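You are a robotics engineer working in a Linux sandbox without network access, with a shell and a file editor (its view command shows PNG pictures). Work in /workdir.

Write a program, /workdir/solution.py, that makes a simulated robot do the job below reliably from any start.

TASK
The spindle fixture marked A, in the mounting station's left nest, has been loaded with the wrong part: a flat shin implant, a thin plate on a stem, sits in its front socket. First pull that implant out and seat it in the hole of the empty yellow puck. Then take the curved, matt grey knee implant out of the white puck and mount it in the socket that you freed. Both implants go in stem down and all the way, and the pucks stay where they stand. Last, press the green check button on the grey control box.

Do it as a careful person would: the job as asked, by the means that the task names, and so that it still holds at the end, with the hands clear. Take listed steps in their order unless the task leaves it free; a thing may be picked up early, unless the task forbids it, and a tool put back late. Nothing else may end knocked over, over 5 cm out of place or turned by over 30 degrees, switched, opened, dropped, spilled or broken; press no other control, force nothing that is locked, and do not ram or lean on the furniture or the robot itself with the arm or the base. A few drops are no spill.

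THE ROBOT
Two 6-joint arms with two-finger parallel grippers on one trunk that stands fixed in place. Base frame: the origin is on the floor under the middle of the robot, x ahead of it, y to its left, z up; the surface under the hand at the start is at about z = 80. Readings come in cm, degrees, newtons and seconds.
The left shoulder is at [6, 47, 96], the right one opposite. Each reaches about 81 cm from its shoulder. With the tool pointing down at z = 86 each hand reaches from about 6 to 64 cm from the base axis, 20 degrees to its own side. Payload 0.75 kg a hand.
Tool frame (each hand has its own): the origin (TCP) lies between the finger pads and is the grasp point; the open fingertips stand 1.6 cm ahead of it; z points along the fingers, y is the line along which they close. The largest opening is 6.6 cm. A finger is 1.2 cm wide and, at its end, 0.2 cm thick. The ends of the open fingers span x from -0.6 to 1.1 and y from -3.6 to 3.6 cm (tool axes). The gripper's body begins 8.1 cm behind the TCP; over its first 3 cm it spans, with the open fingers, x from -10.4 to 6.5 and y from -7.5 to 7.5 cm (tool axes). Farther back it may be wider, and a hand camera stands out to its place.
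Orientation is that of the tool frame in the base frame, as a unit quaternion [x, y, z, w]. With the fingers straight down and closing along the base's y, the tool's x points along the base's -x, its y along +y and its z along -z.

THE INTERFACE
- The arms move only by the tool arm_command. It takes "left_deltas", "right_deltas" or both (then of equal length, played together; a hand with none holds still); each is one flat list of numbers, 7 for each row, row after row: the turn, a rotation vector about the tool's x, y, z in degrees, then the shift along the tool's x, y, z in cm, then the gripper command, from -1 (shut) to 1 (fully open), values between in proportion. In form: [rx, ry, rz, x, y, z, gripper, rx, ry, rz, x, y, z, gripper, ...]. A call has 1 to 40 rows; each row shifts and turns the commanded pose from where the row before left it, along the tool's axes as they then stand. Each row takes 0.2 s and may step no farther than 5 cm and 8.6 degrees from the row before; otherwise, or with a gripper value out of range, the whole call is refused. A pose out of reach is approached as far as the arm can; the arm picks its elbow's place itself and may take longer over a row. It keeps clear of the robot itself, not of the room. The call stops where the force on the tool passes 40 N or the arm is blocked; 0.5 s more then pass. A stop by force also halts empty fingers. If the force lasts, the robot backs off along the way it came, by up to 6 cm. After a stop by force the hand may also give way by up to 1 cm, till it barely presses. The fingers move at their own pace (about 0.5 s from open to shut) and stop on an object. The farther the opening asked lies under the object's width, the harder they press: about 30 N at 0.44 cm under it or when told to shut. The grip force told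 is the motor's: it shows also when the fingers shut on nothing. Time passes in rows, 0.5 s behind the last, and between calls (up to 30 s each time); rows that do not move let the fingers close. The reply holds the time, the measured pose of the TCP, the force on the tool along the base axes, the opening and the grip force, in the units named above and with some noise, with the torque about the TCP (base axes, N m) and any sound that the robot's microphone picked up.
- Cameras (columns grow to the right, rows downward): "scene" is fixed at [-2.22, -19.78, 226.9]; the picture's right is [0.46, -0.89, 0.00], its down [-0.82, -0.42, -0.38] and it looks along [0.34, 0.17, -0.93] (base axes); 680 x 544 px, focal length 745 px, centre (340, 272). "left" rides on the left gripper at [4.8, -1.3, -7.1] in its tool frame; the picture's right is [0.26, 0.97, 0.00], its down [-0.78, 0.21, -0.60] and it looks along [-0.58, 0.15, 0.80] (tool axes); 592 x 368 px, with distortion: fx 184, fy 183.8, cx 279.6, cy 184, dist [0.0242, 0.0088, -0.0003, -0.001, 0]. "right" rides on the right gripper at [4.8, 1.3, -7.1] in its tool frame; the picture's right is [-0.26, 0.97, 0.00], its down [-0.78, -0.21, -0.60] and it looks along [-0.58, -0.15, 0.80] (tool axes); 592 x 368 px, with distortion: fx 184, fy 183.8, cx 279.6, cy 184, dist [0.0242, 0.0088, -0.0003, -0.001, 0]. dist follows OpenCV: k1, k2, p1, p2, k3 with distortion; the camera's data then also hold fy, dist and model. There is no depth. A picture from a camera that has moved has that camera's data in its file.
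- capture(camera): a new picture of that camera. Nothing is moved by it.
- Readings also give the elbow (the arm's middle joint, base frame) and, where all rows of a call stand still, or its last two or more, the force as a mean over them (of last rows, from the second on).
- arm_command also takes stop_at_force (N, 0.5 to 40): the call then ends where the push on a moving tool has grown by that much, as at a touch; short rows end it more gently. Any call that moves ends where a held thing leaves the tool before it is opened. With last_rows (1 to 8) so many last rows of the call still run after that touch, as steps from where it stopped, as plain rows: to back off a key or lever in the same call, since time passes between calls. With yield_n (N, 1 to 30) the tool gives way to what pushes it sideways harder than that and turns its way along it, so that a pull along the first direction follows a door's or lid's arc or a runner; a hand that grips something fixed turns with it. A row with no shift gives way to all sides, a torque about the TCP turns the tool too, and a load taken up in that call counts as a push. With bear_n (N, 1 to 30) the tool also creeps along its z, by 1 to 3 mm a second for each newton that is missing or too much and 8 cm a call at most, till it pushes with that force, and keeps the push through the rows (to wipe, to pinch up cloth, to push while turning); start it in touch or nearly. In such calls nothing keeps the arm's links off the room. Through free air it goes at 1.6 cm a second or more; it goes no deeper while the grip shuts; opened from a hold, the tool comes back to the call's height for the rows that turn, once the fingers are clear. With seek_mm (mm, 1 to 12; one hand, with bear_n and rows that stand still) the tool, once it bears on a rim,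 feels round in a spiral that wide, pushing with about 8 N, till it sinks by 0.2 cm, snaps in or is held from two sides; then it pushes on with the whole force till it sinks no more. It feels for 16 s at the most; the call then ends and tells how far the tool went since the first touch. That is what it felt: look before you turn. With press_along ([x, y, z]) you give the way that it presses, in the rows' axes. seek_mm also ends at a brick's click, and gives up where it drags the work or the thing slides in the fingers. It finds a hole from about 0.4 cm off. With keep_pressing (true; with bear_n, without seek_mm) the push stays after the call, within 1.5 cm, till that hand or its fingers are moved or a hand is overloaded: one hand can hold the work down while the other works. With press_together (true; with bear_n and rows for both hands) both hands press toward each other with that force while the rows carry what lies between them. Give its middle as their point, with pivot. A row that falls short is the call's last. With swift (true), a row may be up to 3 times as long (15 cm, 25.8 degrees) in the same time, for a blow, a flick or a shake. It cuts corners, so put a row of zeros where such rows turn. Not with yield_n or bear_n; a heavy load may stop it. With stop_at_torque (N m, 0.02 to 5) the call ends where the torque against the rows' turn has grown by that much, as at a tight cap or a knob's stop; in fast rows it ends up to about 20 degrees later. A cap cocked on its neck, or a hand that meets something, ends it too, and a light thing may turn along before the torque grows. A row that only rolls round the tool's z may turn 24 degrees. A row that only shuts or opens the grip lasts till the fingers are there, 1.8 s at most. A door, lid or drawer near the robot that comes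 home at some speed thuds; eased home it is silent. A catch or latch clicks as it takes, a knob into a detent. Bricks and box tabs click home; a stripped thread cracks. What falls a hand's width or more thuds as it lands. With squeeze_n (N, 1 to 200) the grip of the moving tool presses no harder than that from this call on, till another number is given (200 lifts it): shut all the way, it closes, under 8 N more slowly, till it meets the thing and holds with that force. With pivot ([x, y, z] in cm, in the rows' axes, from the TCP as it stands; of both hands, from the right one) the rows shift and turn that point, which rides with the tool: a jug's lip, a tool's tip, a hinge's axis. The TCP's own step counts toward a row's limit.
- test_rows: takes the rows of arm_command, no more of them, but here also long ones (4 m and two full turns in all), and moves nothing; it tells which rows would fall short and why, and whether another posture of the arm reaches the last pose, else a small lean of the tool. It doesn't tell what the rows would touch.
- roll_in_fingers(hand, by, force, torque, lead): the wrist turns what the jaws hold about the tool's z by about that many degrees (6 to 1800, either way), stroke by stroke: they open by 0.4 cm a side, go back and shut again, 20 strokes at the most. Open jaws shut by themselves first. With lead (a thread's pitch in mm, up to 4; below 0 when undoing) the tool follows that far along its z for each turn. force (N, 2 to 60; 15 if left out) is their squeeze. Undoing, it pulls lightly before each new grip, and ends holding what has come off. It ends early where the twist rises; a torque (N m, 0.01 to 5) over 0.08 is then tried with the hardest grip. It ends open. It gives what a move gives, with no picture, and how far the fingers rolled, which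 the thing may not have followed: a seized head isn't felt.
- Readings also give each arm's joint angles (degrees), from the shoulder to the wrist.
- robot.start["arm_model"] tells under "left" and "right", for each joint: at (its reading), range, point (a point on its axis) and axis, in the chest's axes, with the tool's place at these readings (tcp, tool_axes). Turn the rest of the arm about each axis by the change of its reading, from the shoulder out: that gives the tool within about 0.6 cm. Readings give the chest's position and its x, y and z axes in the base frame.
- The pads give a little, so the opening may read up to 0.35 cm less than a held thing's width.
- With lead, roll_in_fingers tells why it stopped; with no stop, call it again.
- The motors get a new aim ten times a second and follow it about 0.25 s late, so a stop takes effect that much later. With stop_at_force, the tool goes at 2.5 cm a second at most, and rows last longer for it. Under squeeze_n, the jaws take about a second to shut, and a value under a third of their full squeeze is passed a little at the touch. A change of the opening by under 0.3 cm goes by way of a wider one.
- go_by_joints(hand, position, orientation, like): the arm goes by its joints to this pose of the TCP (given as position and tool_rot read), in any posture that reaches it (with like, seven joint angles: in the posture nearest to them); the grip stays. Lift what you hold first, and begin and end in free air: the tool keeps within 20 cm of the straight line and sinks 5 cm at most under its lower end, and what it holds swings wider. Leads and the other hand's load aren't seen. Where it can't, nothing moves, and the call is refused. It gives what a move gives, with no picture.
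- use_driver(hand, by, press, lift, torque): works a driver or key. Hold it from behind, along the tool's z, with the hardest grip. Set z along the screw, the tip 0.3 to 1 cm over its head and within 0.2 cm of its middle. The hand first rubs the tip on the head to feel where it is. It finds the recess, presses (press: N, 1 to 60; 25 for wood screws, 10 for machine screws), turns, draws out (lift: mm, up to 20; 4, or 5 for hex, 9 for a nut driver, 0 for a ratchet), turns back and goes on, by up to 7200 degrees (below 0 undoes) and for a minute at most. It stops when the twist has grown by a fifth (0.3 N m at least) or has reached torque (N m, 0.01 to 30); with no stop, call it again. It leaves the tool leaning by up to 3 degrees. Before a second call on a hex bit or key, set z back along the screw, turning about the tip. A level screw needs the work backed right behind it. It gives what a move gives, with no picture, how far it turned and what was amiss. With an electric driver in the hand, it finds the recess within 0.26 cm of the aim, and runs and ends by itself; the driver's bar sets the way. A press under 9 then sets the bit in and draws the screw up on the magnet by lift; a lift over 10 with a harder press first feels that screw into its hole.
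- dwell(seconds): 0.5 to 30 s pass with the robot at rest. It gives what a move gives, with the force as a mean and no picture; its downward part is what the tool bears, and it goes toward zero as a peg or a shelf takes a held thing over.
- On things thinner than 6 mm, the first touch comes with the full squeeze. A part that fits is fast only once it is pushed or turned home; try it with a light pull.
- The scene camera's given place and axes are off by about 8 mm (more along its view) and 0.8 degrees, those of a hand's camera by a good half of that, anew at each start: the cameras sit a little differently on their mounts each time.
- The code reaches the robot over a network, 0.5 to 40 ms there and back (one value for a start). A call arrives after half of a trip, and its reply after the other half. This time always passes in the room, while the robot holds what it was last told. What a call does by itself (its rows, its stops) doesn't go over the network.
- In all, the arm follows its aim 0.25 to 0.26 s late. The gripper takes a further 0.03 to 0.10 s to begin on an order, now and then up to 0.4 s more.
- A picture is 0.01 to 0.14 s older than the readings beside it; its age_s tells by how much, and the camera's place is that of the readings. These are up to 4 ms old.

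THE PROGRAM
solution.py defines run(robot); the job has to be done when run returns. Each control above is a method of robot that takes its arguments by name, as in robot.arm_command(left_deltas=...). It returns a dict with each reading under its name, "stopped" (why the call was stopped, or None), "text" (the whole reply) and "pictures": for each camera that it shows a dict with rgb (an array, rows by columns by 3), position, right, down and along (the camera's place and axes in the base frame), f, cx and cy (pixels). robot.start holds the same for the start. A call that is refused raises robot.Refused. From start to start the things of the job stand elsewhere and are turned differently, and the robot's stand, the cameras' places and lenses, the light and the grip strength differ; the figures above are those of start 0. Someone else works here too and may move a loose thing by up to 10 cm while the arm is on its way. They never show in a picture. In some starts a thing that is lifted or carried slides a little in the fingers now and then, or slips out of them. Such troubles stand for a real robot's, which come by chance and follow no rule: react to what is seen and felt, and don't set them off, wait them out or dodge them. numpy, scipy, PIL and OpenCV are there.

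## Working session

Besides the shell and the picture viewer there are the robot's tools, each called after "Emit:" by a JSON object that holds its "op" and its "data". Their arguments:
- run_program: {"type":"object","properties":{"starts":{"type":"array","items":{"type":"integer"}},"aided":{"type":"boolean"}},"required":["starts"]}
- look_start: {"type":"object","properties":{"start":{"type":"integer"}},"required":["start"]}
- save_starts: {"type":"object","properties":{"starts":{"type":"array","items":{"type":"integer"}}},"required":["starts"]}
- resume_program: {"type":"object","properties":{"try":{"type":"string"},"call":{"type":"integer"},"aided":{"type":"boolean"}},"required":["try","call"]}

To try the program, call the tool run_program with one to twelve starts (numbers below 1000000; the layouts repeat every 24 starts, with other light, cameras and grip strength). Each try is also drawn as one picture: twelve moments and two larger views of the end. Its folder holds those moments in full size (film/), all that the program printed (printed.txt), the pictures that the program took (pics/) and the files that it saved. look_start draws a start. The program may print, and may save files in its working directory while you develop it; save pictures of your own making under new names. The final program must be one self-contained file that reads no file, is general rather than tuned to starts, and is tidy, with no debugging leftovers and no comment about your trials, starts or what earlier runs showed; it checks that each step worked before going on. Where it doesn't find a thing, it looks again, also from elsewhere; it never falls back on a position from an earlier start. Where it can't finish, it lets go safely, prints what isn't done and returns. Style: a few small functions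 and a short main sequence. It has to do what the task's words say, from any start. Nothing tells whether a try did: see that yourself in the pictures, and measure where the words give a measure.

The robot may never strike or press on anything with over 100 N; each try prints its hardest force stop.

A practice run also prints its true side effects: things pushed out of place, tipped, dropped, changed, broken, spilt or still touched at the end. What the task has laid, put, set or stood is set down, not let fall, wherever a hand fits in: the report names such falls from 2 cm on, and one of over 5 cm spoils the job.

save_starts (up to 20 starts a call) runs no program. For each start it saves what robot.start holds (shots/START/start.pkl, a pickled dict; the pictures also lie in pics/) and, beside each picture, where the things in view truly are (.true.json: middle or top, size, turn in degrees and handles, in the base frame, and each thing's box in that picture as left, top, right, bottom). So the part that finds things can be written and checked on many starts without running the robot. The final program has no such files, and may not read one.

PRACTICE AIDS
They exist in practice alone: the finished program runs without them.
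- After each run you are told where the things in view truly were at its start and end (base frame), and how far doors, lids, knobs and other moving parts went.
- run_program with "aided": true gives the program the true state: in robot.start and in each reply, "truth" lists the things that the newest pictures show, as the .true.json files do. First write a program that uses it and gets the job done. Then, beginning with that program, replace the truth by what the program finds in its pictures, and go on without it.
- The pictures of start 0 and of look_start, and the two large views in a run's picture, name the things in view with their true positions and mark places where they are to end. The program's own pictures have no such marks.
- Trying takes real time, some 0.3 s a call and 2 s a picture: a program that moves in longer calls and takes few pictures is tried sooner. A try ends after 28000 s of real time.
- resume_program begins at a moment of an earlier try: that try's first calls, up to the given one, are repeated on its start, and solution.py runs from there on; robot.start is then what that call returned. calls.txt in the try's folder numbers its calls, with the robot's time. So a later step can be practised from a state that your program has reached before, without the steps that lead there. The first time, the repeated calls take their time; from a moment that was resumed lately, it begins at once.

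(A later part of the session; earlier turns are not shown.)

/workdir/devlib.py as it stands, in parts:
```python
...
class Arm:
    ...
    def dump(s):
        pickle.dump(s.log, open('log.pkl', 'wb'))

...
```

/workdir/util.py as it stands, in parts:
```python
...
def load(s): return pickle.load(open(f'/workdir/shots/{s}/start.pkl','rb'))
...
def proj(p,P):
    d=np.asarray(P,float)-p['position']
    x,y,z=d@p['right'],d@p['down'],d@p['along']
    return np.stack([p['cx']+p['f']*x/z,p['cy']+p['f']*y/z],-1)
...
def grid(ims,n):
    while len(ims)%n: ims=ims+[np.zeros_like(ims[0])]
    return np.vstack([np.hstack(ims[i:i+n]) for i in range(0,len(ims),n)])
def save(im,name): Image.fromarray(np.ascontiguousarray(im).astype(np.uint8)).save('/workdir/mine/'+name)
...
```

View /workdir/mine/a.png

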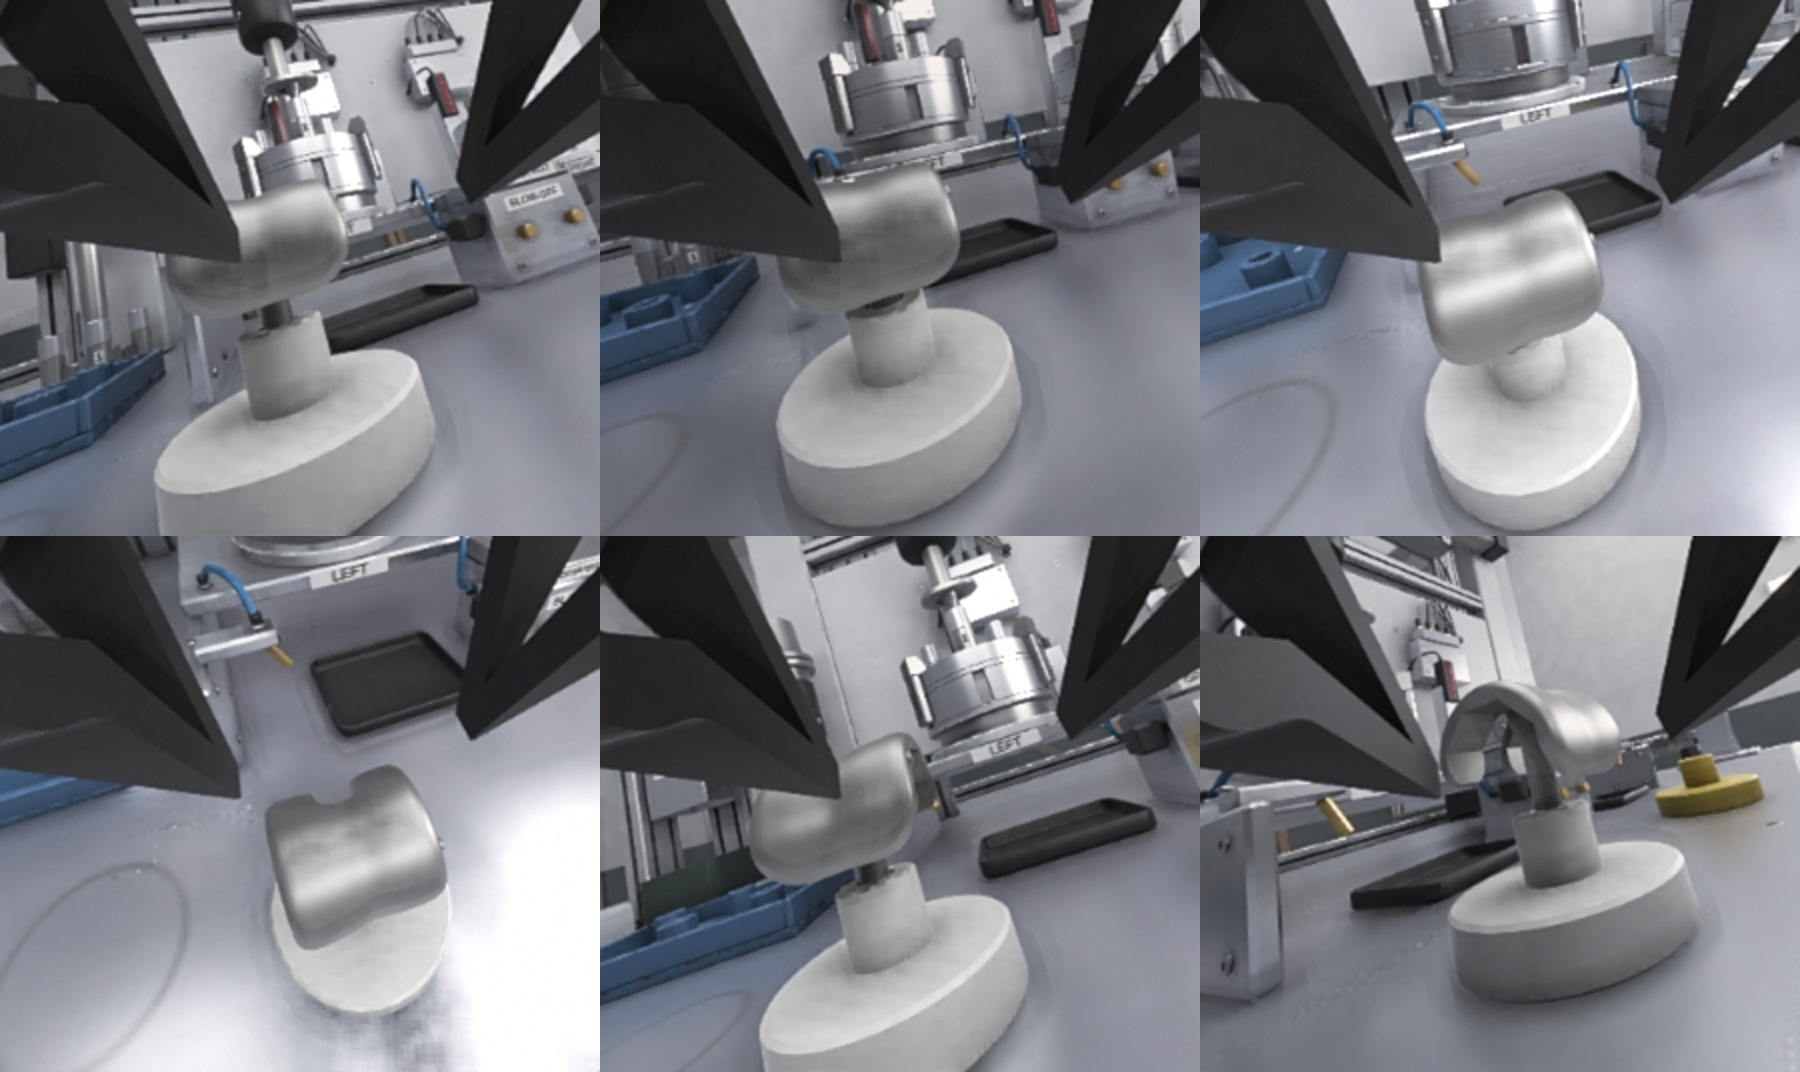

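```bash
cd /workdir; cat > vis.py <<'E'
import cv2
import numpy as np
from scipy.ndimage import map_coordinates
from scipy.spatial import ConvexHull
from scipy.spatial.transform import Rotation

UP = np.array([0.0, 0.0, 1.0])


def pose(position=(0, 0, 0), turn=(0, 0, 0)):
    """4 x 4 pose from a position and a rotation vector in degrees."""
    T = np.eye(4)
    T[:3, :3], T[:3, 3] = Rotation.from_rotvec(turn, degrees=True).as_matrix(), position
    return T


def inv(T):
    return np.linalg.inv(T)


def apply(T, points):
    return np.asarray(points) @ T[:3, :3].T + T[:3, 3]


def turn_of(T):
    return Rotation.from_matrix(T[:3, :3]).as_rotvec(degrees=True)


def unit(v):
    return v / (np.linalg.norm(v, axis=-1, keepdims=True) + 1e-12)


class Part:
    """A convex solid. tone: +1 if it looks brighter than what is round it, -1 if darker, 0 if either."""

    def __init__(self, points, tone=0, weight=1.0):
        self.points, self.tone, self.weight = np.array(points, float), tone, weight
        hull = ConvexHull(self.points)
        self.planes = np.unique(hull.equations.round(6), axis=0)
        face, corner = np.nonzero(hull.neighbors > np.arange(len(hull.neighbors))[:, None])
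        n1, n2 = hull.equations[face, :3], hull.equations[hull.neighbors[face, corner], :3]
        real = np.sum(n1 * n2, 1) < 0.99999
        self.n1, self.n2 = n1[real], n2[real]
        self.a, self.b = (self.points[hull.simplices[face, (corner + k) % 3]][real] for k in (1, 2))

    def outline(self, eye, spacing):
        """Rows of point, tangent, outward direction, tone and weight on its silhouette and sharp edges."""
        front1, front2 = (np.sum((eye - self.a) * n, 1) > 0 for n in (self.n1, self.n2))
        sharp = np.sum(self.n1 * self.n2, 1) < 0.5
        shown = np.nonzero((front1 != front2) | (sharp & front1))[0]
        ends = np.cumsum(np.linalg.norm(self.b - self.a, axis=1)[shown])
        at = np.arange(spacing / 2, ends[-1], spacing)
        i = np.searchsorted(ends, at)
        e = shown[i]
        along = unit(self.b - self.a)[e]
        tone = self.tone * (front1 != front2)[e]
        return np.c_[self.b[e] - along * (ends[i] - at)[:, None], along, unit(self.n1 + self.n2)[e],
                     tone, np.full(len(e), self.weight)]

    def hides(self, points, eye):
        start = points @ self.planes[:, :3].T + self.planes[:, 3] + 0.01
        rate = self.planes[:, :3] @ eye + self.planes[:, 3] + 0.01 - start
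        t = -start / np.where(rate == 0, 1e-9, rate)
        return np.where(rate < 0, t, 0).max(1) < np.where(rate >= 0, t, 1).min(1)


def outline(parts, eye, spacing):
    rows = []
    for part in (p for p in parts if p.weight):
        edge = part.outline(eye, spacing)
        for other in (p for p in parts if p is not part):
            edge = edge[~other.hides(edge[:, :3], eye)]
        rows.append(edge)
    return np.vstack(rows)


def disc(radius, z, x=0.0, y=0.0):
    a = np.linspace(0, 2 * np.pi, 48, endpoint=False)
    return np.c_[x + radius * np.cos(a), y + radius * np.sin(a), np.full(48, z)]


def cylinder(radius, z0, z1, x=0.0, y=0.0, **look):
    return Part(np.vstack([disc(radius, z0, x, y), disc(radius, z1, x, y)]), **look)


def label(x, half_width, z0, z1, y=0.0, **look):
    return Part([[x + dx, y + dy, z] for dx in (0, 0.004) for dy in (-half_width, half_width) for z in (z0, z1)], **look)


class View:
    """A picture with its camera."""

    def __init__(self, picture):
        self.data = picture
        self.rgb = picture['rgb'].astype(np.float32)
        self.camera = np.eye(4)
        self.camera[:3] = np.transpose([picture[k] for k in ('right', 'down', 'along', 'position')])
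        self.free = np.zeros(self.rgb.shape[:2], np.uint8)
        self.free[4:-4, 4:-4] = 1

    def project(self, points):
        c = (np.asarray(points) - self.camera[:3, 3]) @ self.camera[:3, :3]
        x, y = (np.clip(c[..., k] / np.maximum(c[..., 2], 0.1), -4, 4) for k in (0, 1))
        k1, k2, p1, p2, _ = self.data.get('dist', [0] * 5)
        r2 = x * x + y * y
        gain = 1 + k1 * r2 + k2 * r2 * r2
        x, y = x * gain + 2 * p1 * x * y + p2 * (r2 + 2 * x * x), y * gain + p1 * (r2 + 2 * y * y) + 2 * p2 * x * y
        return np.stack([self.data['cx'] + self.data['f'] * x, self.data['cy'] + self.data.get('fy', self.data['f']) * y], -1)

    def cover(self, parts, T, margin=3):
        """Leave out what these parts hide."""
        for part in parts:
            hull = cv2.convexHull(self.project(apply(T, part.points)).round().astype(np.int32))
            cv2.fillConvexPoly(self.free, hull, 0)
            cv2.polylines(self.free, [hull], True, 0, 2 * margin + 1)

    def edges(self, parts, T, pixels):
        """Samples of the parts' visible edges about that many pixels apart, their places and normals in the picture."""
        eye = apply(inv(T), self.camera[:3, 3])
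        middle = np.mean([p.points.mean(0) for p in parts], 0)
        edge = outline(parts, eye, pixels * np.linalg.norm(eye - middle) / self.data['f'])
        uv = self.project(apply(T, edge[:, :3]))
        along, out = (self.project(apply(T, edge[:, :3] + 0.01 * edge[:, k:k + 3])) - uv for k in (3, 6))
        normal = unit(along[:, ::-1] * [1, -1])
        return edge, uv, normal * np.where(np.sum(normal * out, 1) < 0, -1, 1)[:, None]

    def is_free(self, uv):
        return map_coordinates(self.free, [uv[..., 1], uv[..., 0]], order=0) > 0

    def steps(self, uv, normal, tone, reach):
        """Offset along each normal to the likeliest brightness step, and that step's height per pixel."""
        s = np.arange(-reach - 1, reach + 1.01, 0.5)
        total = 0
        for side in (-1.5, -0.75, 0, 0.75, 1.5):
            at = (uv + side * normal[:, ::-1] * [1, -1])[:, None] + s[:, None] * normal[:, None]
            total = total + cv2.remap(self.rgb, at.astype(np.float32), None, cv2.INTER_LINEAR) / 5
        slope = (total[:, :-3] - total[:, 3:]) / 1.5
        height = np.sqrt(np.mean(slope ** 2, 2)) * (slope.sum(2) * tone[:, None] >= 0)
        s, low, mid, high = (s[2:-2][:-1] + 0.25), height[:, :-2], height[:, 1:-1], height[:, 2:]
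        merit = np.minimum(mid, 12) * (1 + mid / 200) * (mid >= low) * (mid >= high) * np.exp(-0.5 * (s / (0.6 * reach)) ** 2)
        pick = np.arange(len(uv)), merit.argmax(1)
        shift = 0.25 * (high - low)[pick] / np.maximum((2 * mid - low - high)[pick], 1e-6)
        return s[pick[1]] + np.clip(shift, -0.25, 0.25), mid[pick] * (merit[pick] > 0)


def matches(view, parts, T, reach):
    edge, uv, normal = view.edges(parts, T, 2.0)
    free = view.is_free(uv)
    edge, uv, normal = edge[free], uv[free], normal[free]
    if len(edge) == 0:
        return edge, uv, normal, np.zeros(0), np.zeros(0)
    offset, height = view.steps(uv, normal, edge[:, 9], reach)
    return edge, uv, normal, offset, np.clip((height - 1) / 4, 0, 1)


def refine(view, parts, T, spread, reaches=(6, 4, 3, 2, 2)):
    """Fit the pose to the picture's edges; spread is how far off T may be (cm and degrees, own axes).

    Returns the pose and the share of the expected edges that the picture shows."""
    x, share = np.zeros(6), 0.0
    for reach in reaches:
        now = T @ pose(x[:3], x[3:])
        edge, uv, normal, offset, trust = matches(view, parts, now, reach)
        if len(edge) < 25:
            return T, 0.0
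        J = np.transpose([np.sum((view.project(apply(now @ pose(d[:3], d[3:]), edge[:, :3])) - uv) * normal, 1) / 0.01
                          for d in np.eye(6) * 0.01])
        dx, prior = np.zeros(6), np.diag(4 / np.square(spread))
        for scale in (reach, reach / 2, reach / 4, reach / 4):
            w = trust * edge[:, 10] / (1 + ((offset - J @ dx) / scale) ** 2) ** 2
            dx = np.linalg.solve(J.T @ (w[:, None] * J) + prior, J.T @ (w * offset) - prior @ x)
        x += dx
        share = np.average(trust * np.exp(-0.5 * ((offset - J @ dx) / 0.7) ** 2), weights=edge[:, 10])
    return T @ pose(x[:3], x[3:]), share


def search(view, parts, T, spread, wobble, count=12000):
    """Find the parts round T by trying poses: off by spread in their own axes, the camera by wobble degrees."""
    rng = np.random.default_rng(0)
    edge, _, normal = view.edges(parts, T, 2.0)
    pick = rng.choice(len(edge), 200, p=edge[:, 10] / edge[:, 10].sum())
    edge, normal, eye = edge[pick], normal[pick], view.camera[:3, 3]
    bins = np.round(np.arctan2(normal[:, 1], normal[:, 0]) / (np.pi / 8)).astype(int) % 16
    layer = np.where(edge[:, 9] == 0, 16 + bins % 8, np.where(edge[:, 9] < 0, bins, (bins + 8) % 16))
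    sharp = edge_layers(view)
    sigma = np.r_[spread, [wobble] * 3]
    tries = rng.uniform(-2, 2, (count, 9)) * sigma
    for blur in (3.0, 2.0, 1.5, 1.0):
        layers = np.array([cv2.GaussianBlur(m, None, blur) for m in sharp]) * blur
        own, camera = (Rotation.from_rotvec(tries[:, k:k + 3], degrees=True).as_matrix() for k in (3, 6))
        points = apply(T, edge[:, :3] @ own.transpose(0, 2, 1) + tries[:, None, :3])
        uv = view.project((points - eye) @ camera.transpose(0, 2, 1) + eye).round().astype(int)
        u, v = np.clip(uv[..., 0], 0, sharp.shape[2] - 1), np.clip(uv[..., 1], 0, sharp.shape[1] - 1)
        score = np.sum(layers[layer, v, u] * view.free[v, u], 1) / np.maximum(view.free[v, u].sum(1), 140)
        best = np.argsort(-score)[:60]
        found, centres = tries[best], uv[best].mean(1)
        tries = np.repeat(found, 50, 0) + rng.normal(size=(3000, 9)) * sigma * 0.06 * blur * (np.arange(3000) % 50 > 0)[:, None]
    distinct = [i for i in range(60) if all(np.linalg.norm(centres[i] - centres[:i], axis=1) > 2.5)][:4]
    fits = [refine(view, parts, pose(eye, x[6:]) @ pose(-eye) @ T @ pose(x[:3], x[3:6]), np.array(spread) + [0.5, 0.5, 0.5, wobble, wobble, wobble])
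            for x in found[distinct]]
    return max(fits, key=lambda fit: fit[1])


def edge_layers(view):
    """Thin edges of the picture by the direction in which it brightens (16 layers), then regardless of sign (8)."""
    smooth = cv2.GaussianBlur(view.rgb, None, 0.7)
    gx, gy = cv2.Sobel(smooth, cv2.CV_32F, 1, 0) / 8, cv2.Sobel(smooth, cv2.CV_32F, 0, 1) / 8
    channel = np.argmax(gx ** 2 + gy ** 2, 2)[..., None]
    gx, gy = (np.take_along_axis(g, channel, 2)[..., 0] for g in (gx, gy))
    thin = cv2.Canny((gx * 50).astype(np.int16), (gy * 50).astype(np.int16), 70, 130, L2gradient=True) > 0
    strength, angle = np.minimum(np.hypot(gx, gy) / 6, 1) * thin * view.free, np.arctan2(gy, gx)
    layers = np.array([strength * np.exp(14 * (np.cos(angle - k * np.pi / 8) - 1)) for k in range(16)], np.float32)
    return np.concatenate([layers, layers[:8] + layers[8:]])
E
cat > dbg.py <<'E'
from util import *
from vis import *
np.set_printoptions(suppress=True, linewidth=220, precision=2)
def tool_of(l,side='right'):
    T=np.eye(4); T[:3,:3]=Rotation.from_quat(l[side+'_tool_rot']).as_matrix(); T[:3,3]=l[side+'_position']; return T
def overlay(view,items,k=3,box=None,flip=True,gamma=0.8):
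    im=cv2.resize((255*(view.rgb/255)**gamma).astype(np.uint8),None,fx=k,fy=k,interpolation=cv2.INTER_CUBIC)
    allp=[]
    for parts,T in items:
        edge,uv,normal,off,tr=matches(view,parts,T,2)
        for p,o,t in zip(uv,off,tr):
            q=((p+0.5)*k-0.5); allp.append(q)
            cv2.circle(im,(int(round(q[0])),int(round(q[1]))),1,(0,255,0) if t*np.exp(-.5*(o/.7)**2)>.5 else (255,0,0),-1)
    if box is not None:
        allp=np.array(allp); c=(allp.min(0)+allp.max(0))/2 if len(allp) else np.array(im.shape[1::-1])/2
        im=cv2.getRectSubPix(im,box,(float(round(c[0])),float(round(c[1]))))
    return im[::-1,::-1] if flip else im
E
cat > geo0.py <<'E'
from dbg import *
G=dict(rs=1.2,rp=1.3,rsh=1.25,zb=11.4,rb=4.0,zg=17.0,l1w=.55,l1a=-4.7,l1b=-3.5,lAw=.8,lAa=18.5,lAb=20.1,l1x=-1.31,lAx=1.45,zs=-2.6)
def fixture(g):
    P=[]
    for x,y in [(0,0),(8.25,4.763),(8.25,-4.763)]:
        P+=[cylinder(g['rs'],g['zs'],0,x,y,weight=2),cylinder(g['rp'],-6.2,g['zs'],x,y)]
    P+=[cylinder(g['rsh'],-3,g['zb'],5.5),cylinder(g['rb'],g['zb'],g['zg'],5.5,tone=-1),cylinder(g['rb'],g['zg']+.2,22,5.5,weight=0)]
    P+=[label(g['l1x'],g['l1w'],g['l1a'],g['l1b'],tone=1,weight=3),label(g['lAx'],g['lAw'],g['lAa'],g['lAb'],tone=1,weight=3)]
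    P+=[cylinder(7.5,-12,-5.6,5.5,weight=0),cylinder(3.0,2.0,2.6,weight=0),cylinder(1.0,0,2.0,weight=0)]
    return P
def fingers(gap):
    return [Part([[x,s*(gap/2+y),z] for x,y,z in [(-.3,0,1.6),(.7,0,1.6),(-.3,.2,1.6),(.7,.2,1.6),(-1.6,0,-5.2),(2.7,0,-5.2),(-1.6,1.8,-5.2),(2.7,1.8,-5.2),(2.3,0,-6.3),(2.3,2.2,-6.3),(-1,0,-6.3)]],tone=-1) for s in (1,-1)]
if __name__=='__main__':
    import time
    ims=[]
    F=fixture(G)
    for s,i in [(1,0),(1,1),(1,10),(0,2),(0,11),(0,13)]:
        l=pickle.load(open(f'runs/006_start{s}/log.pkl','rb'))[i]
        v=View(l['pic']); v.cover(fingers(6.6),tool_of(l['last']),6)
        t=time.time()
        T,sh=search(v,F,pose([69.5,-19,105.6]),[1,1,1,.5,.5,2],2.5)
        print(s,i,T[:3,3],turn_of(T),sh,time.time()-t)
        ims.append(overlay(v,[(F,T)],2.5,(600,800)))
    save(grid(ims,3),'a.png')
E
python3 geo0.py
```

```text
1 0 [ 70.3  -20.38 104.77] [-2.53 -0.09 -1.26] 0.5665723537490138 1.277472972869873
1 1 [ 70.73 -19.62 106.  ] [-0.78 -1.69 -5.63] 0.4526704682118003 0.9599955081939697
1 10 [ 71.05 -19.83 105.65] [-2.12 -1.58 -1.84] 0.48520233186784273 1.2681670188903809
0 2 [ 69.45 -16.8  107.54] [-6.32 -3.45  4.32] 0.431618524356155 0.8934855461120605
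0 11 [ 69.76 -17.52 107.68] [-5.57 -3.14  1.94] 0.45552414343413355 0.9535408020019531
0 13 [ 69.66 -18.06 105.57] [-5.44 -5.74  2.98] 0.5315173903692986 0.8991758823394775
```

View /workdir/mine/a.png

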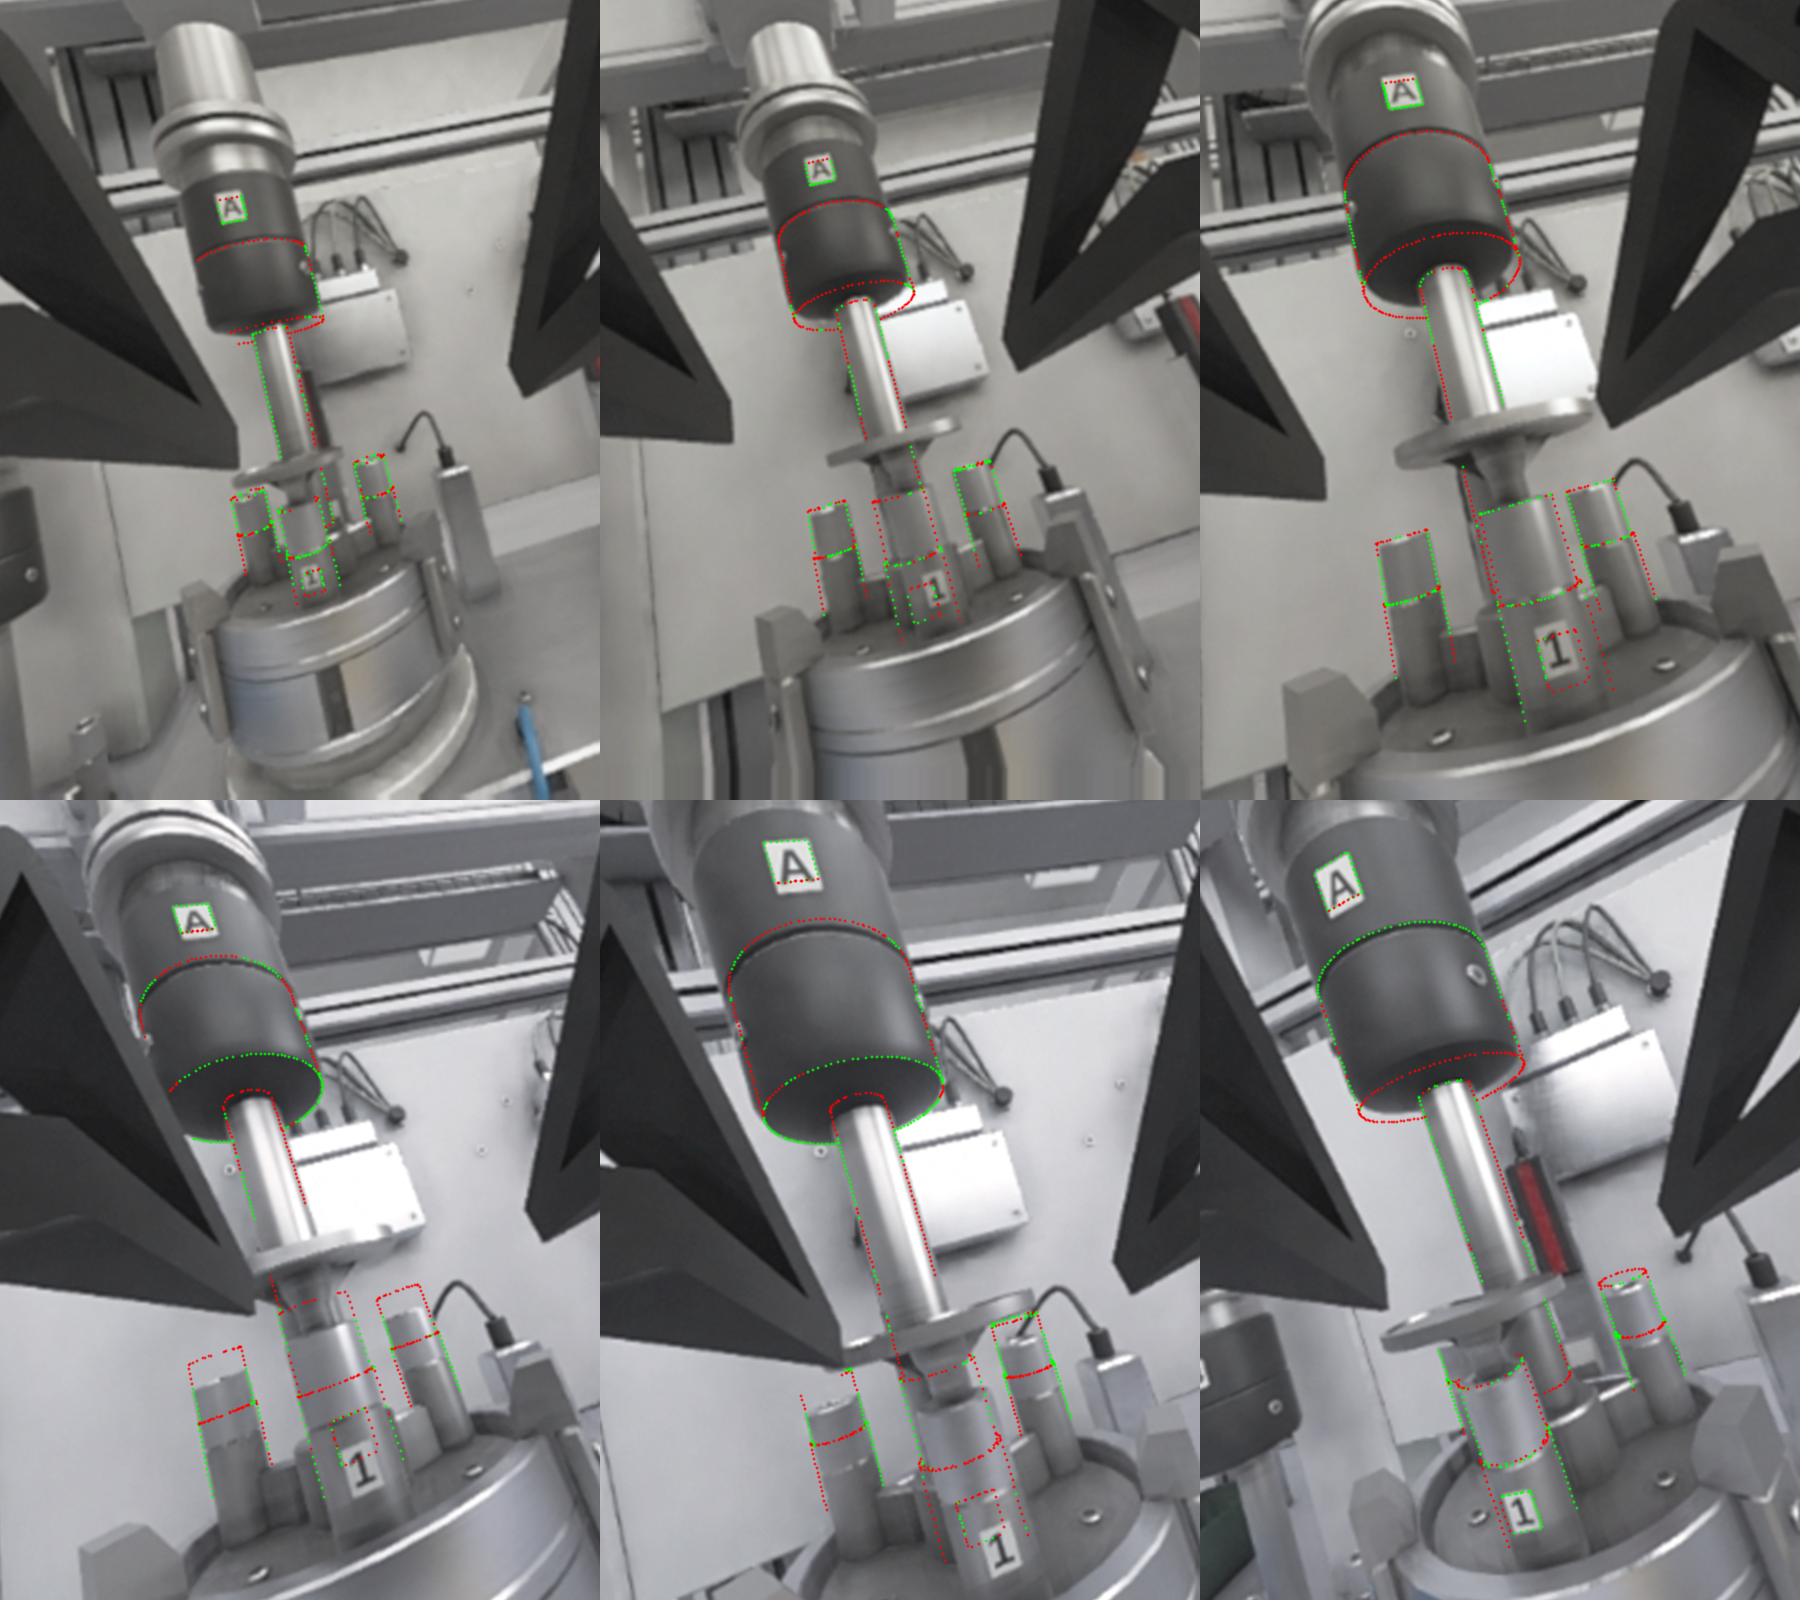

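```bash
cd /workdir; cat > ba.py <<'E'
from dbg import *
from scipy.spatial import cKDTree
def ba(build,g,views,Ts,free,spread,reaches=(5,4,3,2,2,2),gsig=0.5,verbose=True):
    g=dict(g); Ts=list(Ts); n=len(free)
    for reach in reaches:
        parts=build(g); pert=[build({**g,k:g[k]+0.02}) for k in free]
        blocks=[]
        for v,T in zip(views,Ts):
            eye=apply(inv(T),v.camera[:3,3])
            middle=np.mean([p.points.mean(0) for p in parts],0); sp=2*np.linalg.norm(eye-middle)/v.data['f']
            Jg=[];Jp=[];off=[];w=[]
            for k,p in enumerate(parts):
                if not p.weight: continue
                e=p.outline(eye,sp)
                for o in parts:
                    if o is not p: e=e[~o.hides(e[:,:3],eye)]
                if len(e)==0: continue
                uv=v.project(apply(T,e[:,:3]))
                al,out=(v.project(apply(T,e[:,:3]+0.01*e[:,q:q+3]))-uv for q in (3,6))
                nr=unit(al[:,::-1]*[1,-1]); nr*=np.where(np.sum(nr*out,1)<0,-1,1)[:,None]
                f=v.is_free(uv); e,uv,nr=e[f],uv[f],nr[f]
                if len(e)==0: continue
                o,h=v.steps(uv,nr,e[:,9],reach)
                J=np.zeros((len(e),n))
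                for j,pp in enumerate(pert):
                    if np.allclose(pp[k].points,p.points): continue
                    idx=cKDTree(p.points).query(e[:,:3],k=1)[1]
                    e2=pp[k].outline(eye,sp/6)
                    i2=cKDTree(np.c_[e2[:,:3],0.15*e2[:,6:9]]).query(np.c_[e[:,:3],0.15*e[:,6:9]])[1]
                    d=e2[i2,:3]-e[:,:3]; d-=np.sum(d*e2[i2,3:6],1)[:,None]*e2[i2,3:6]
                    J[:,j]=np.clip(np.sum((v.project(apply(T,e[:,:3]+d))-uv)*nr,1)/0.02,-40,40)
                Jg.append(J); off.append(o); w.append(np.clip((h-1)/4,0,1)*e[:,10])
                Jp.append(np.transpose([np.sum((v.project(apply(T@pose(d[:3],d[3:]),e[:,:3]))-uv)*nr,1)/0.01 for d in np.eye(6)*0.01]))
            blocks.append((np.vstack(Jg),np.vstack(Jp),np.concatenate(off),np.concatenate(w)))
        m=len(views); x=np.zeros(n+6*m)
        for scale in (reach,reach/2,reach/2,reach/4,reach/4):
            H=np.diag(np.r_[[1/gsig**2]*n,np.tile(4/np.square(spread),m)]); b=np.zeros(n+6*m); sh=[]
            for i,(Jg,Jp,o,w) in enumerate(blocks):
                id=np.r_[np.arange(n),n+6*i+np.arange(6)]; J=np.c_[Jg,Jp]; r=o-J@x[id]
                ww=w/(1+(r/scale)**2)**2
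                H[np.ix_(id,id)]+=J.T@(ww[:,None]*J); b[id]+=J.T@(ww*o)
                sh.append(np.sum(w*np.exp(-.5*(r/.7)**2))/np.sum(w))
            x=np.linalg.solve(H,b)
        for j,k in enumerate(free): g[k]+=x[j]
        Ts=[T@pose(x[n+6*i:n+6*i+3],x[n+6*i+3:n+6*i+6]) for i,T in enumerate(Ts)]
    if verbose: print({k:round(float(g[k]),3) for k in free},np.round(sh,2))
    return g,Ts
E
cat > geo1.py <<'E'
from ba import *
from geo0 import fingers
G=dict(rs=1.15,rp=1.25,rsh=1.3,zb=12.0,rb=4.0,zg=17.4,l1w=.55,l1a=-4.5,l1b=-3.3,lAw=.85,lAa=19.0,lAb=20.8,l1x=-1.31,lAx=1.45,zs=-2.6,zt=34.4,rt=3.0,rt0=3.4,R=5.5,ztop=23)
def low(g):
    P=[];R=g['R']
    for x,y in [(0,0),(1.5*R,.866*R),(1.5*R,-.866*R)]:
        P+=[cylinder(g['rs'],g['zs'],0,x,y,weight=2),cylinder(g['rp'],-7,g['zs'],x,y)]
    P+=[label(g['l1x'],g['l1w'],g['l1a'],g['l1b'],tone=1,weight=3)]
    P+=[cylinder(7.5,-12,-5.6,R,weight=0),cylinder(3.0,2.0,2.6,weight=0),cylinder(1.0,0,2.0,weight=0),cylinder(g['rsh'],-3,g['zb'],R)]
    return P
def full(g):
    R=g['R']
    return low(g)+[cylinder(g['rb'],g['zb'],g['ztop'],R,tone=-1),label(g['lAx'],g['lAw'],g['lAa'],g['lAb'],tone=1,weight=3),cylinder(4.8,g['ztop'],27,R,weight=0)]
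if __name__=='__main__':
    views=[];Ts=[]
    for s in (0,1):
        L=pickle.load(open(f'runs/006_start{s}/log.pkl','rb'))
        for i in (0,1,2,5,9,10,11,12,13,14,15):
            l=L[i]; v=View(l['pic']); v.cover(fingers(6.6),tool_of(l['last']),6)
            T,sh=search(v,low(G),pose([69.5,-19,105.6]),[1,1,1,.5,.5,2],2.5)
            print(s,i,T[:3,3],turn_of(T),round(sh,2))
            views.append(v);Ts.append(T)
    g,Ts=ba(low,G,views,Ts,['rs','rp','rsh','l1w','l1a','l1b','l1x','zs'],[3,3,3,5,5,5])
    pickle.dump((g,views,Ts),open('mine/geo1.pkl','wb'))
    save(grid([overlay(views[i],[(full(g),Ts[i])],2.5,(600,800)) for i in (0,5,8,12,16,20)],3),'a.png')
E
python3 geo1.py
```

```text
0 0 [ 69.53 -17.33 106.6 ] [-5.11 -2.13  3.44] 0.72
0 1 [ 69.52 -16.65 106.85] [-6.41 -2.51  4.1 ] 0.67
0 2 [ 69.35 -16.32 106.47] [-6.26 -2.79  0.55] 0.58
0 5 [ 69.53 -16.56 106.42] [-6.26 -2.72  0.29] 0.61
0 9 [ 69.33 -16.59 106.38] [-6.18 -2.62  2.33] 0.55
0 10 [ 69.43 -16.6  106.41] [-6.31 -2.72  0.22] 0.57
0 11 [ 69.68 -17.93 106.67] [-6.08 -1.43  3.62] 0.65
0 12 [ 69.64 -17.75 106.11] [-6.69 -1.84  2.71] 0.61
0 13 [ 69.63 -18.12 105.5 ] [-6.55 -1.46  2.98] 0.64
0 14 [ 70.37 -17.27 107.08] [-5.83 -3.04  5.65] 0.58
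0 15 [ 69.49 -16.44 107.14] [-5.5  -2.45  4.28] 0.75
1 0 [ 71.03 -20.24 104.62] [-2.68  1.73 -1.77] 0.69
1 1 [ 71.41 -20.18 106.02] [-2.97 -0.69 -1.79] 0.64
1 2 [ 71.43 -19.94 105.86] [-2.61 -0.62 -1.61] 0.64
1 5 [ 71.39 -20.01 105.84] [-2.88 -0.36 -1.74] 0.64
1 9 [ 71.51 -19.84 106.08] [-2.04 -1.59 -1.52] 0.62
1 10 [ 71.39 -19.85 105.66] [-2.57 -0.44 -1.66] 0.63
1 11 [ 70.96 -19.74 105.08] [-3.14  1.62 -1.39] 0.66
1 12 [ 71.01 -19.26 104.81] [-2.22  2.08 -1.58] 0.63
1 13 [ 70.35 -18.46 104.43] [-2.37  3.29  0.37] 0.63
1 14 [ 71.27 -19.97 106.02] [-2.55 -0.83 -2.68] 0.6
1 15 [ 71.24 -20.36 105.4 ] [-2.64  0.86 -1.4 ] 0.69
{'rs': 1.232, 'rp': 1.234, 'rsh': 1.399, 'l1w': 0.457, 'l1a': -4.577, 'l1b': -3.372, 'l1x': -1.276, 'zs': -2.581} [0.81 0.82 0.8  0.76 0.81 0.8  0.81 0.82 0.83 0.79 0.85 0.82 0.82 0.86 0.85 0.87 0.87 0.83 0.85 0.82 0.85 0.8 ]
```

View /workdir/mine/a.png

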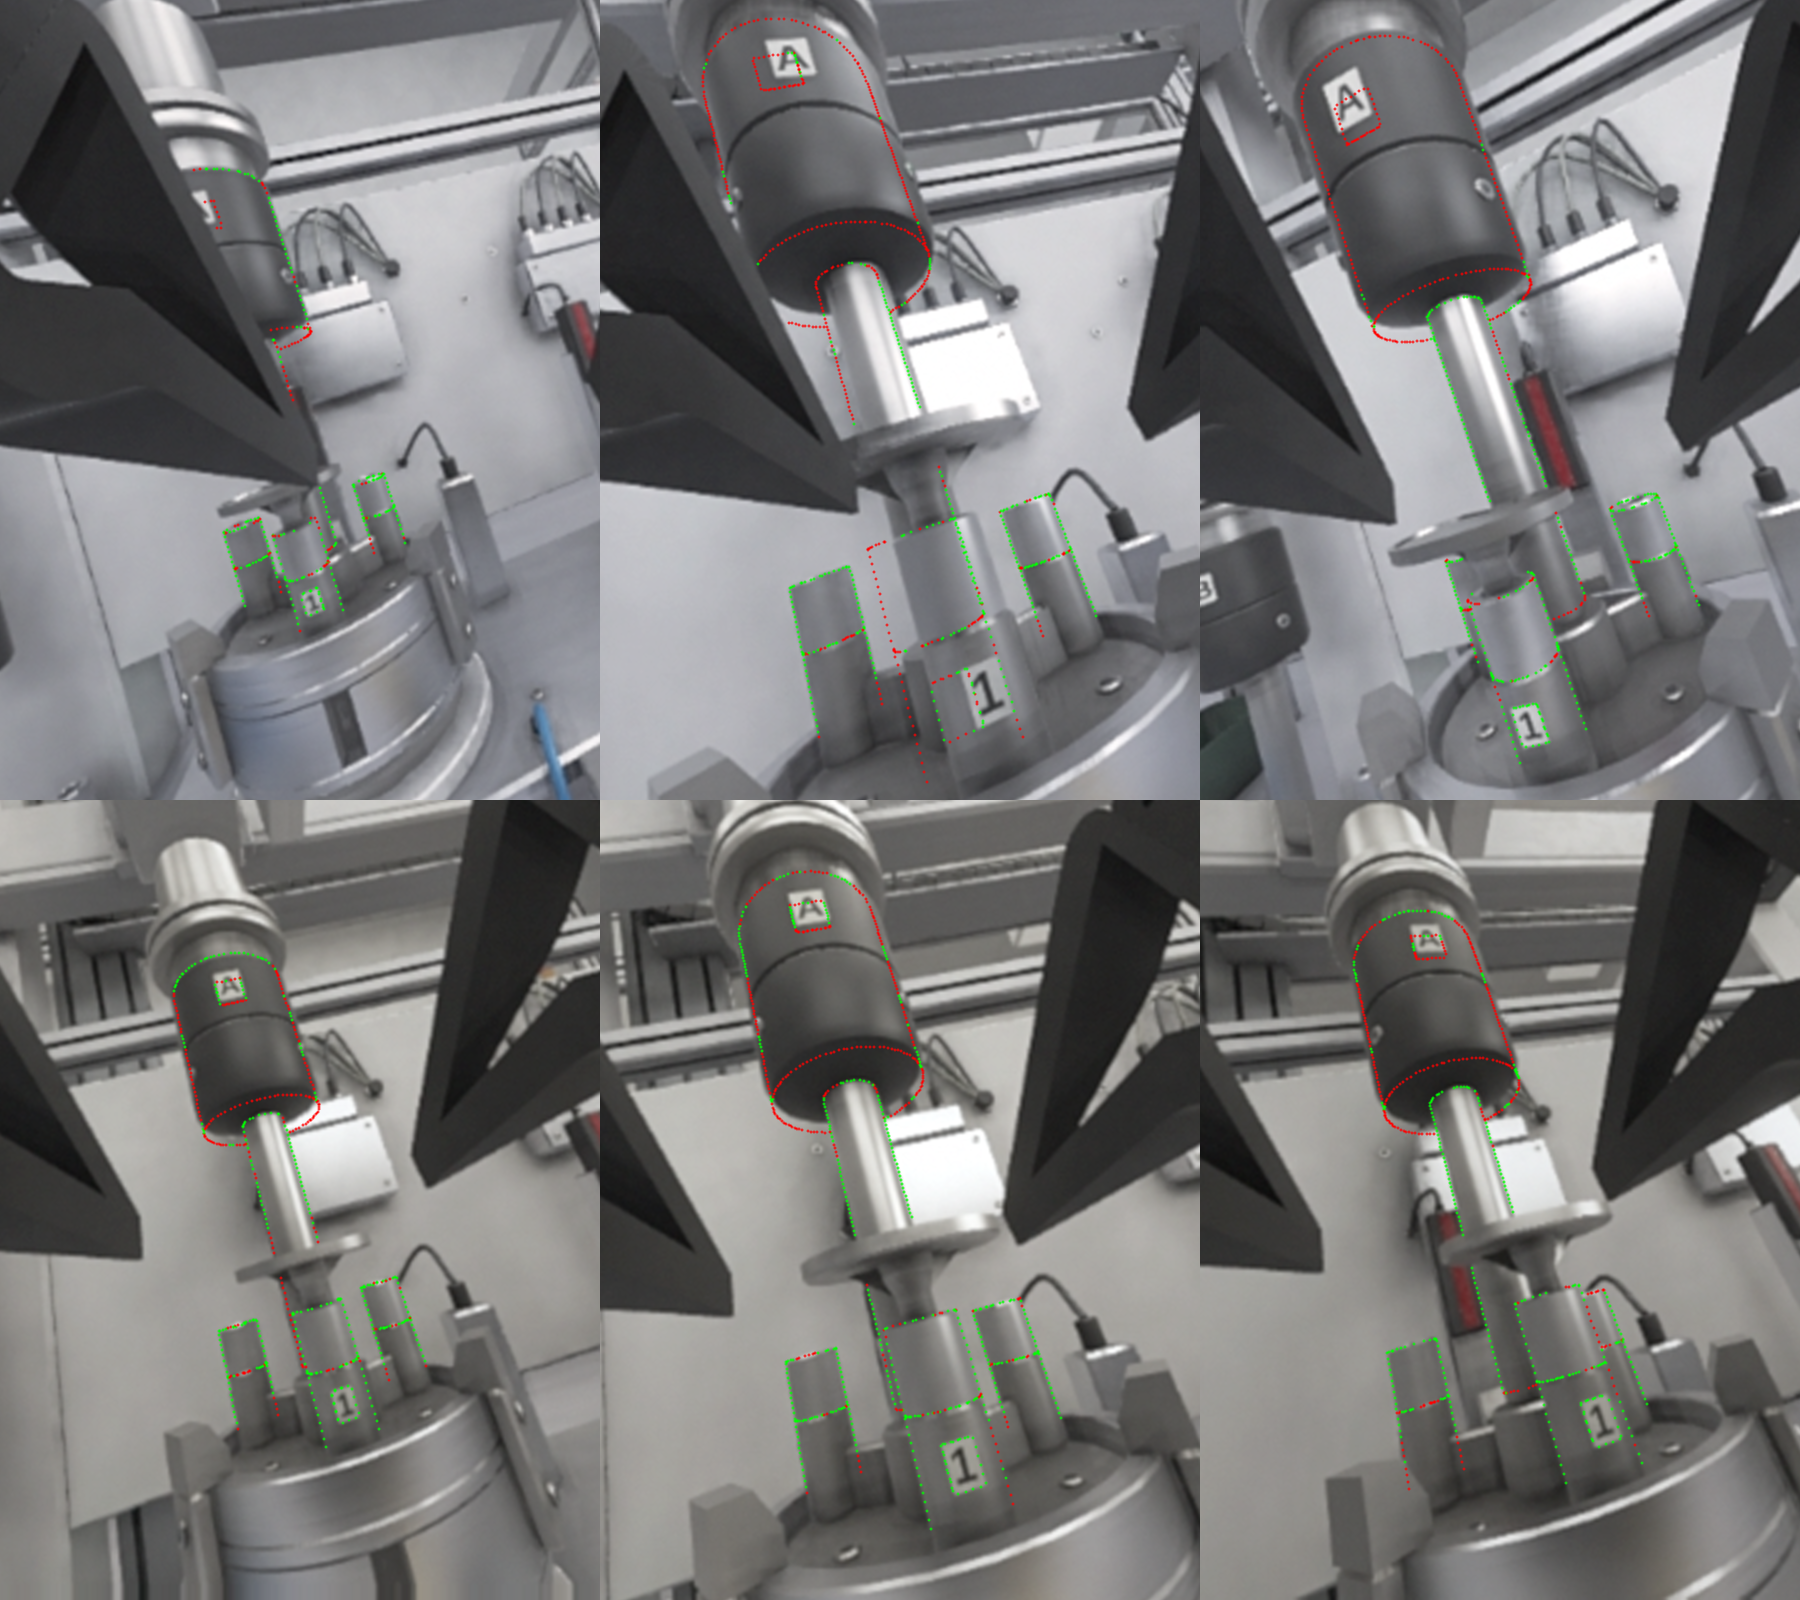

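```bash
cd /workdir; cat > geo2.py <<'E'
from ba import *
from geo0 import fingers
from geo1 import low
g,views,Ts=pickle.load(open('mine/geo1.pkl','rb'))
def full(g):
    R=g['R']
    return low(g)+[Part(np.vstack([disc(g['rb0'],g['zb'],R),disc(g['rb'],g['zb1'],R),disc(g['rb'],g['ztop'],R)]),tone=-1),label(g['lAx'],g['lAw'],g['lAa'],g['lAb'],tone=1,weight=3),cylinder(4.8,g['ztop']+1.2,27,R,weight=0)]
g.update(rb=4.2,rb0=2.0,zb1=12.6,lAa=19.4,lAb=21.4,lAw=.8,lAx=1.25)
good=[0,8]+list(range(11,22))
g,T2=ba(full,g,[views[i] for i in good],[Ts[i] for i in good],['rb','rb0','zb','zb1','ztop','lAw','lAa','lAb','lAx'],[3,3,3,5,5,5])
Ts=[]
for v in views:
    T,sh=search(v,full(g),pose([69.5,-19,105.6]),[1,1,1,.5,.5,2],2.5); Ts.append(T); print(T[:3,3],turn_of(T),round(sh,2))
g,Ts=ba(full,g,views,Ts,['rs','rp','rsh','l1w','l1a','l1b','l1x','zs','rb','rb0','zb','zb1','ztop','lAw','lAa','lAb','lAx'],[3,3,3,5,5,5],reaches=(3,2,2,2,2))
pickle.dump((g,views,Ts),open('mine/geo2.pkl','wb'))
save(grid([overlay(views[i],[(full(g),Ts[i])],2.5,(600,800)) for i in (5,9,16)],3),'a.png')
E
python3 geo2.py
```

```text
{'rb': 4.147, 'rb0': 1.298, 'zb': 11.898, 'zb1': 12.532, 'ztop': 22.691, 'lAw': 0.821, 'lAa': 18.962, 'lAb': 21.017, 'lAx': 0.993} [0.8  0.79 0.84 0.82 0.83 0.84 0.83 0.83 0.79 0.8  0.8  0.82 0.8 ]
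[ 69.61 -17.31 106.64] [-5.87 -2.48  3.9 ] 0.78
[ 69.5  -16.68 106.92] [-6.09 -2.32  4.03] 0.79
[ 69.39 -16.57 106.54] [-5.46 -2.16  1.84] 0.64
[ 69.46 -16.83 106.47] [-5.53 -2.3   1.67] 0.63
[ 69.27 -16.53 106.43] [-5.6  -1.82  1.77] 0.63
[ 69.51 -16.87 106.49] [-5.63 -2.27  1.82] 0.62
[ 69.89 -17.85 106.61] [-6.2  -2.61  3.32] 0.74
[ 69.83 -17.8  106.07] [-6.3  -2.93  3.3 ] 0.74
[ 69.84 -18.06 105.42] [-6.32 -2.84  3.02] 0.75
[ 69.52 -17.08 107.23] [-6.1  -2.01  3.35] 0.75
[ 69.5  -16.44 107.18] [-5.61 -2.45  4.23] 0.76
[ 71.01 -20.29 104.68] [-2.54  1.59 -1.48] 0.78
[ 71.47 -20.17 106.06] [-1.99 -0.56 -2.28] 0.77
[ 71.53 -19.91 105.9 ] [-1.99 -0.59 -2.27] 0.77
[ 71.49 -20.   105.87] [-2.01 -0.41 -2.35] 0.78
[ 71.56 -19.77 106.13] [-1.83 -1.14 -2.32] 0.76
[ 71.52 -19.82 105.7 ] [-1.94 -0.35 -2.25] 0.76
[ 71.17 -19.75 105.02] [-2.1   0.99 -1.66] 0.75
[ 71.17 -19.34 104.77] [-2.07  0.93 -1.12] 0.76
[ 70.54 -18.46 104.35] [-1.64  1.82  0.63] 0.74
[ 71.25 -20.07 106.09] [-1.99 -0.37 -2.48] 0.75
[ 71.11 -20.32 105.43] [-2.25  0.65 -2.09] 0.77
{'rs': 1.232, 'rp': 1.235, 'rsh': 1.386, 'l1w': 0.456, 'l1a': -4.501, 'l1b': -3.29, 'l1x': -1.302, 'zs': -2.508, 'rb': 4.01, 'rb0': 1.596, 'zb': 11.939, 'zb1': 12.657, 'ztop': 22.827, 'lAw': 0.818, 'lAa': 19.054, 'lAb': 21.094, 'lAx': 1.107} [0.81 0.82 0.8  0.77 0.79 0.81 0.81 0.83 0.83 0.84 0.81 0.83 0.81 0.84 0.84 0.87 0.87 0.81 0.84 0.8  0.83 0.79]
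```

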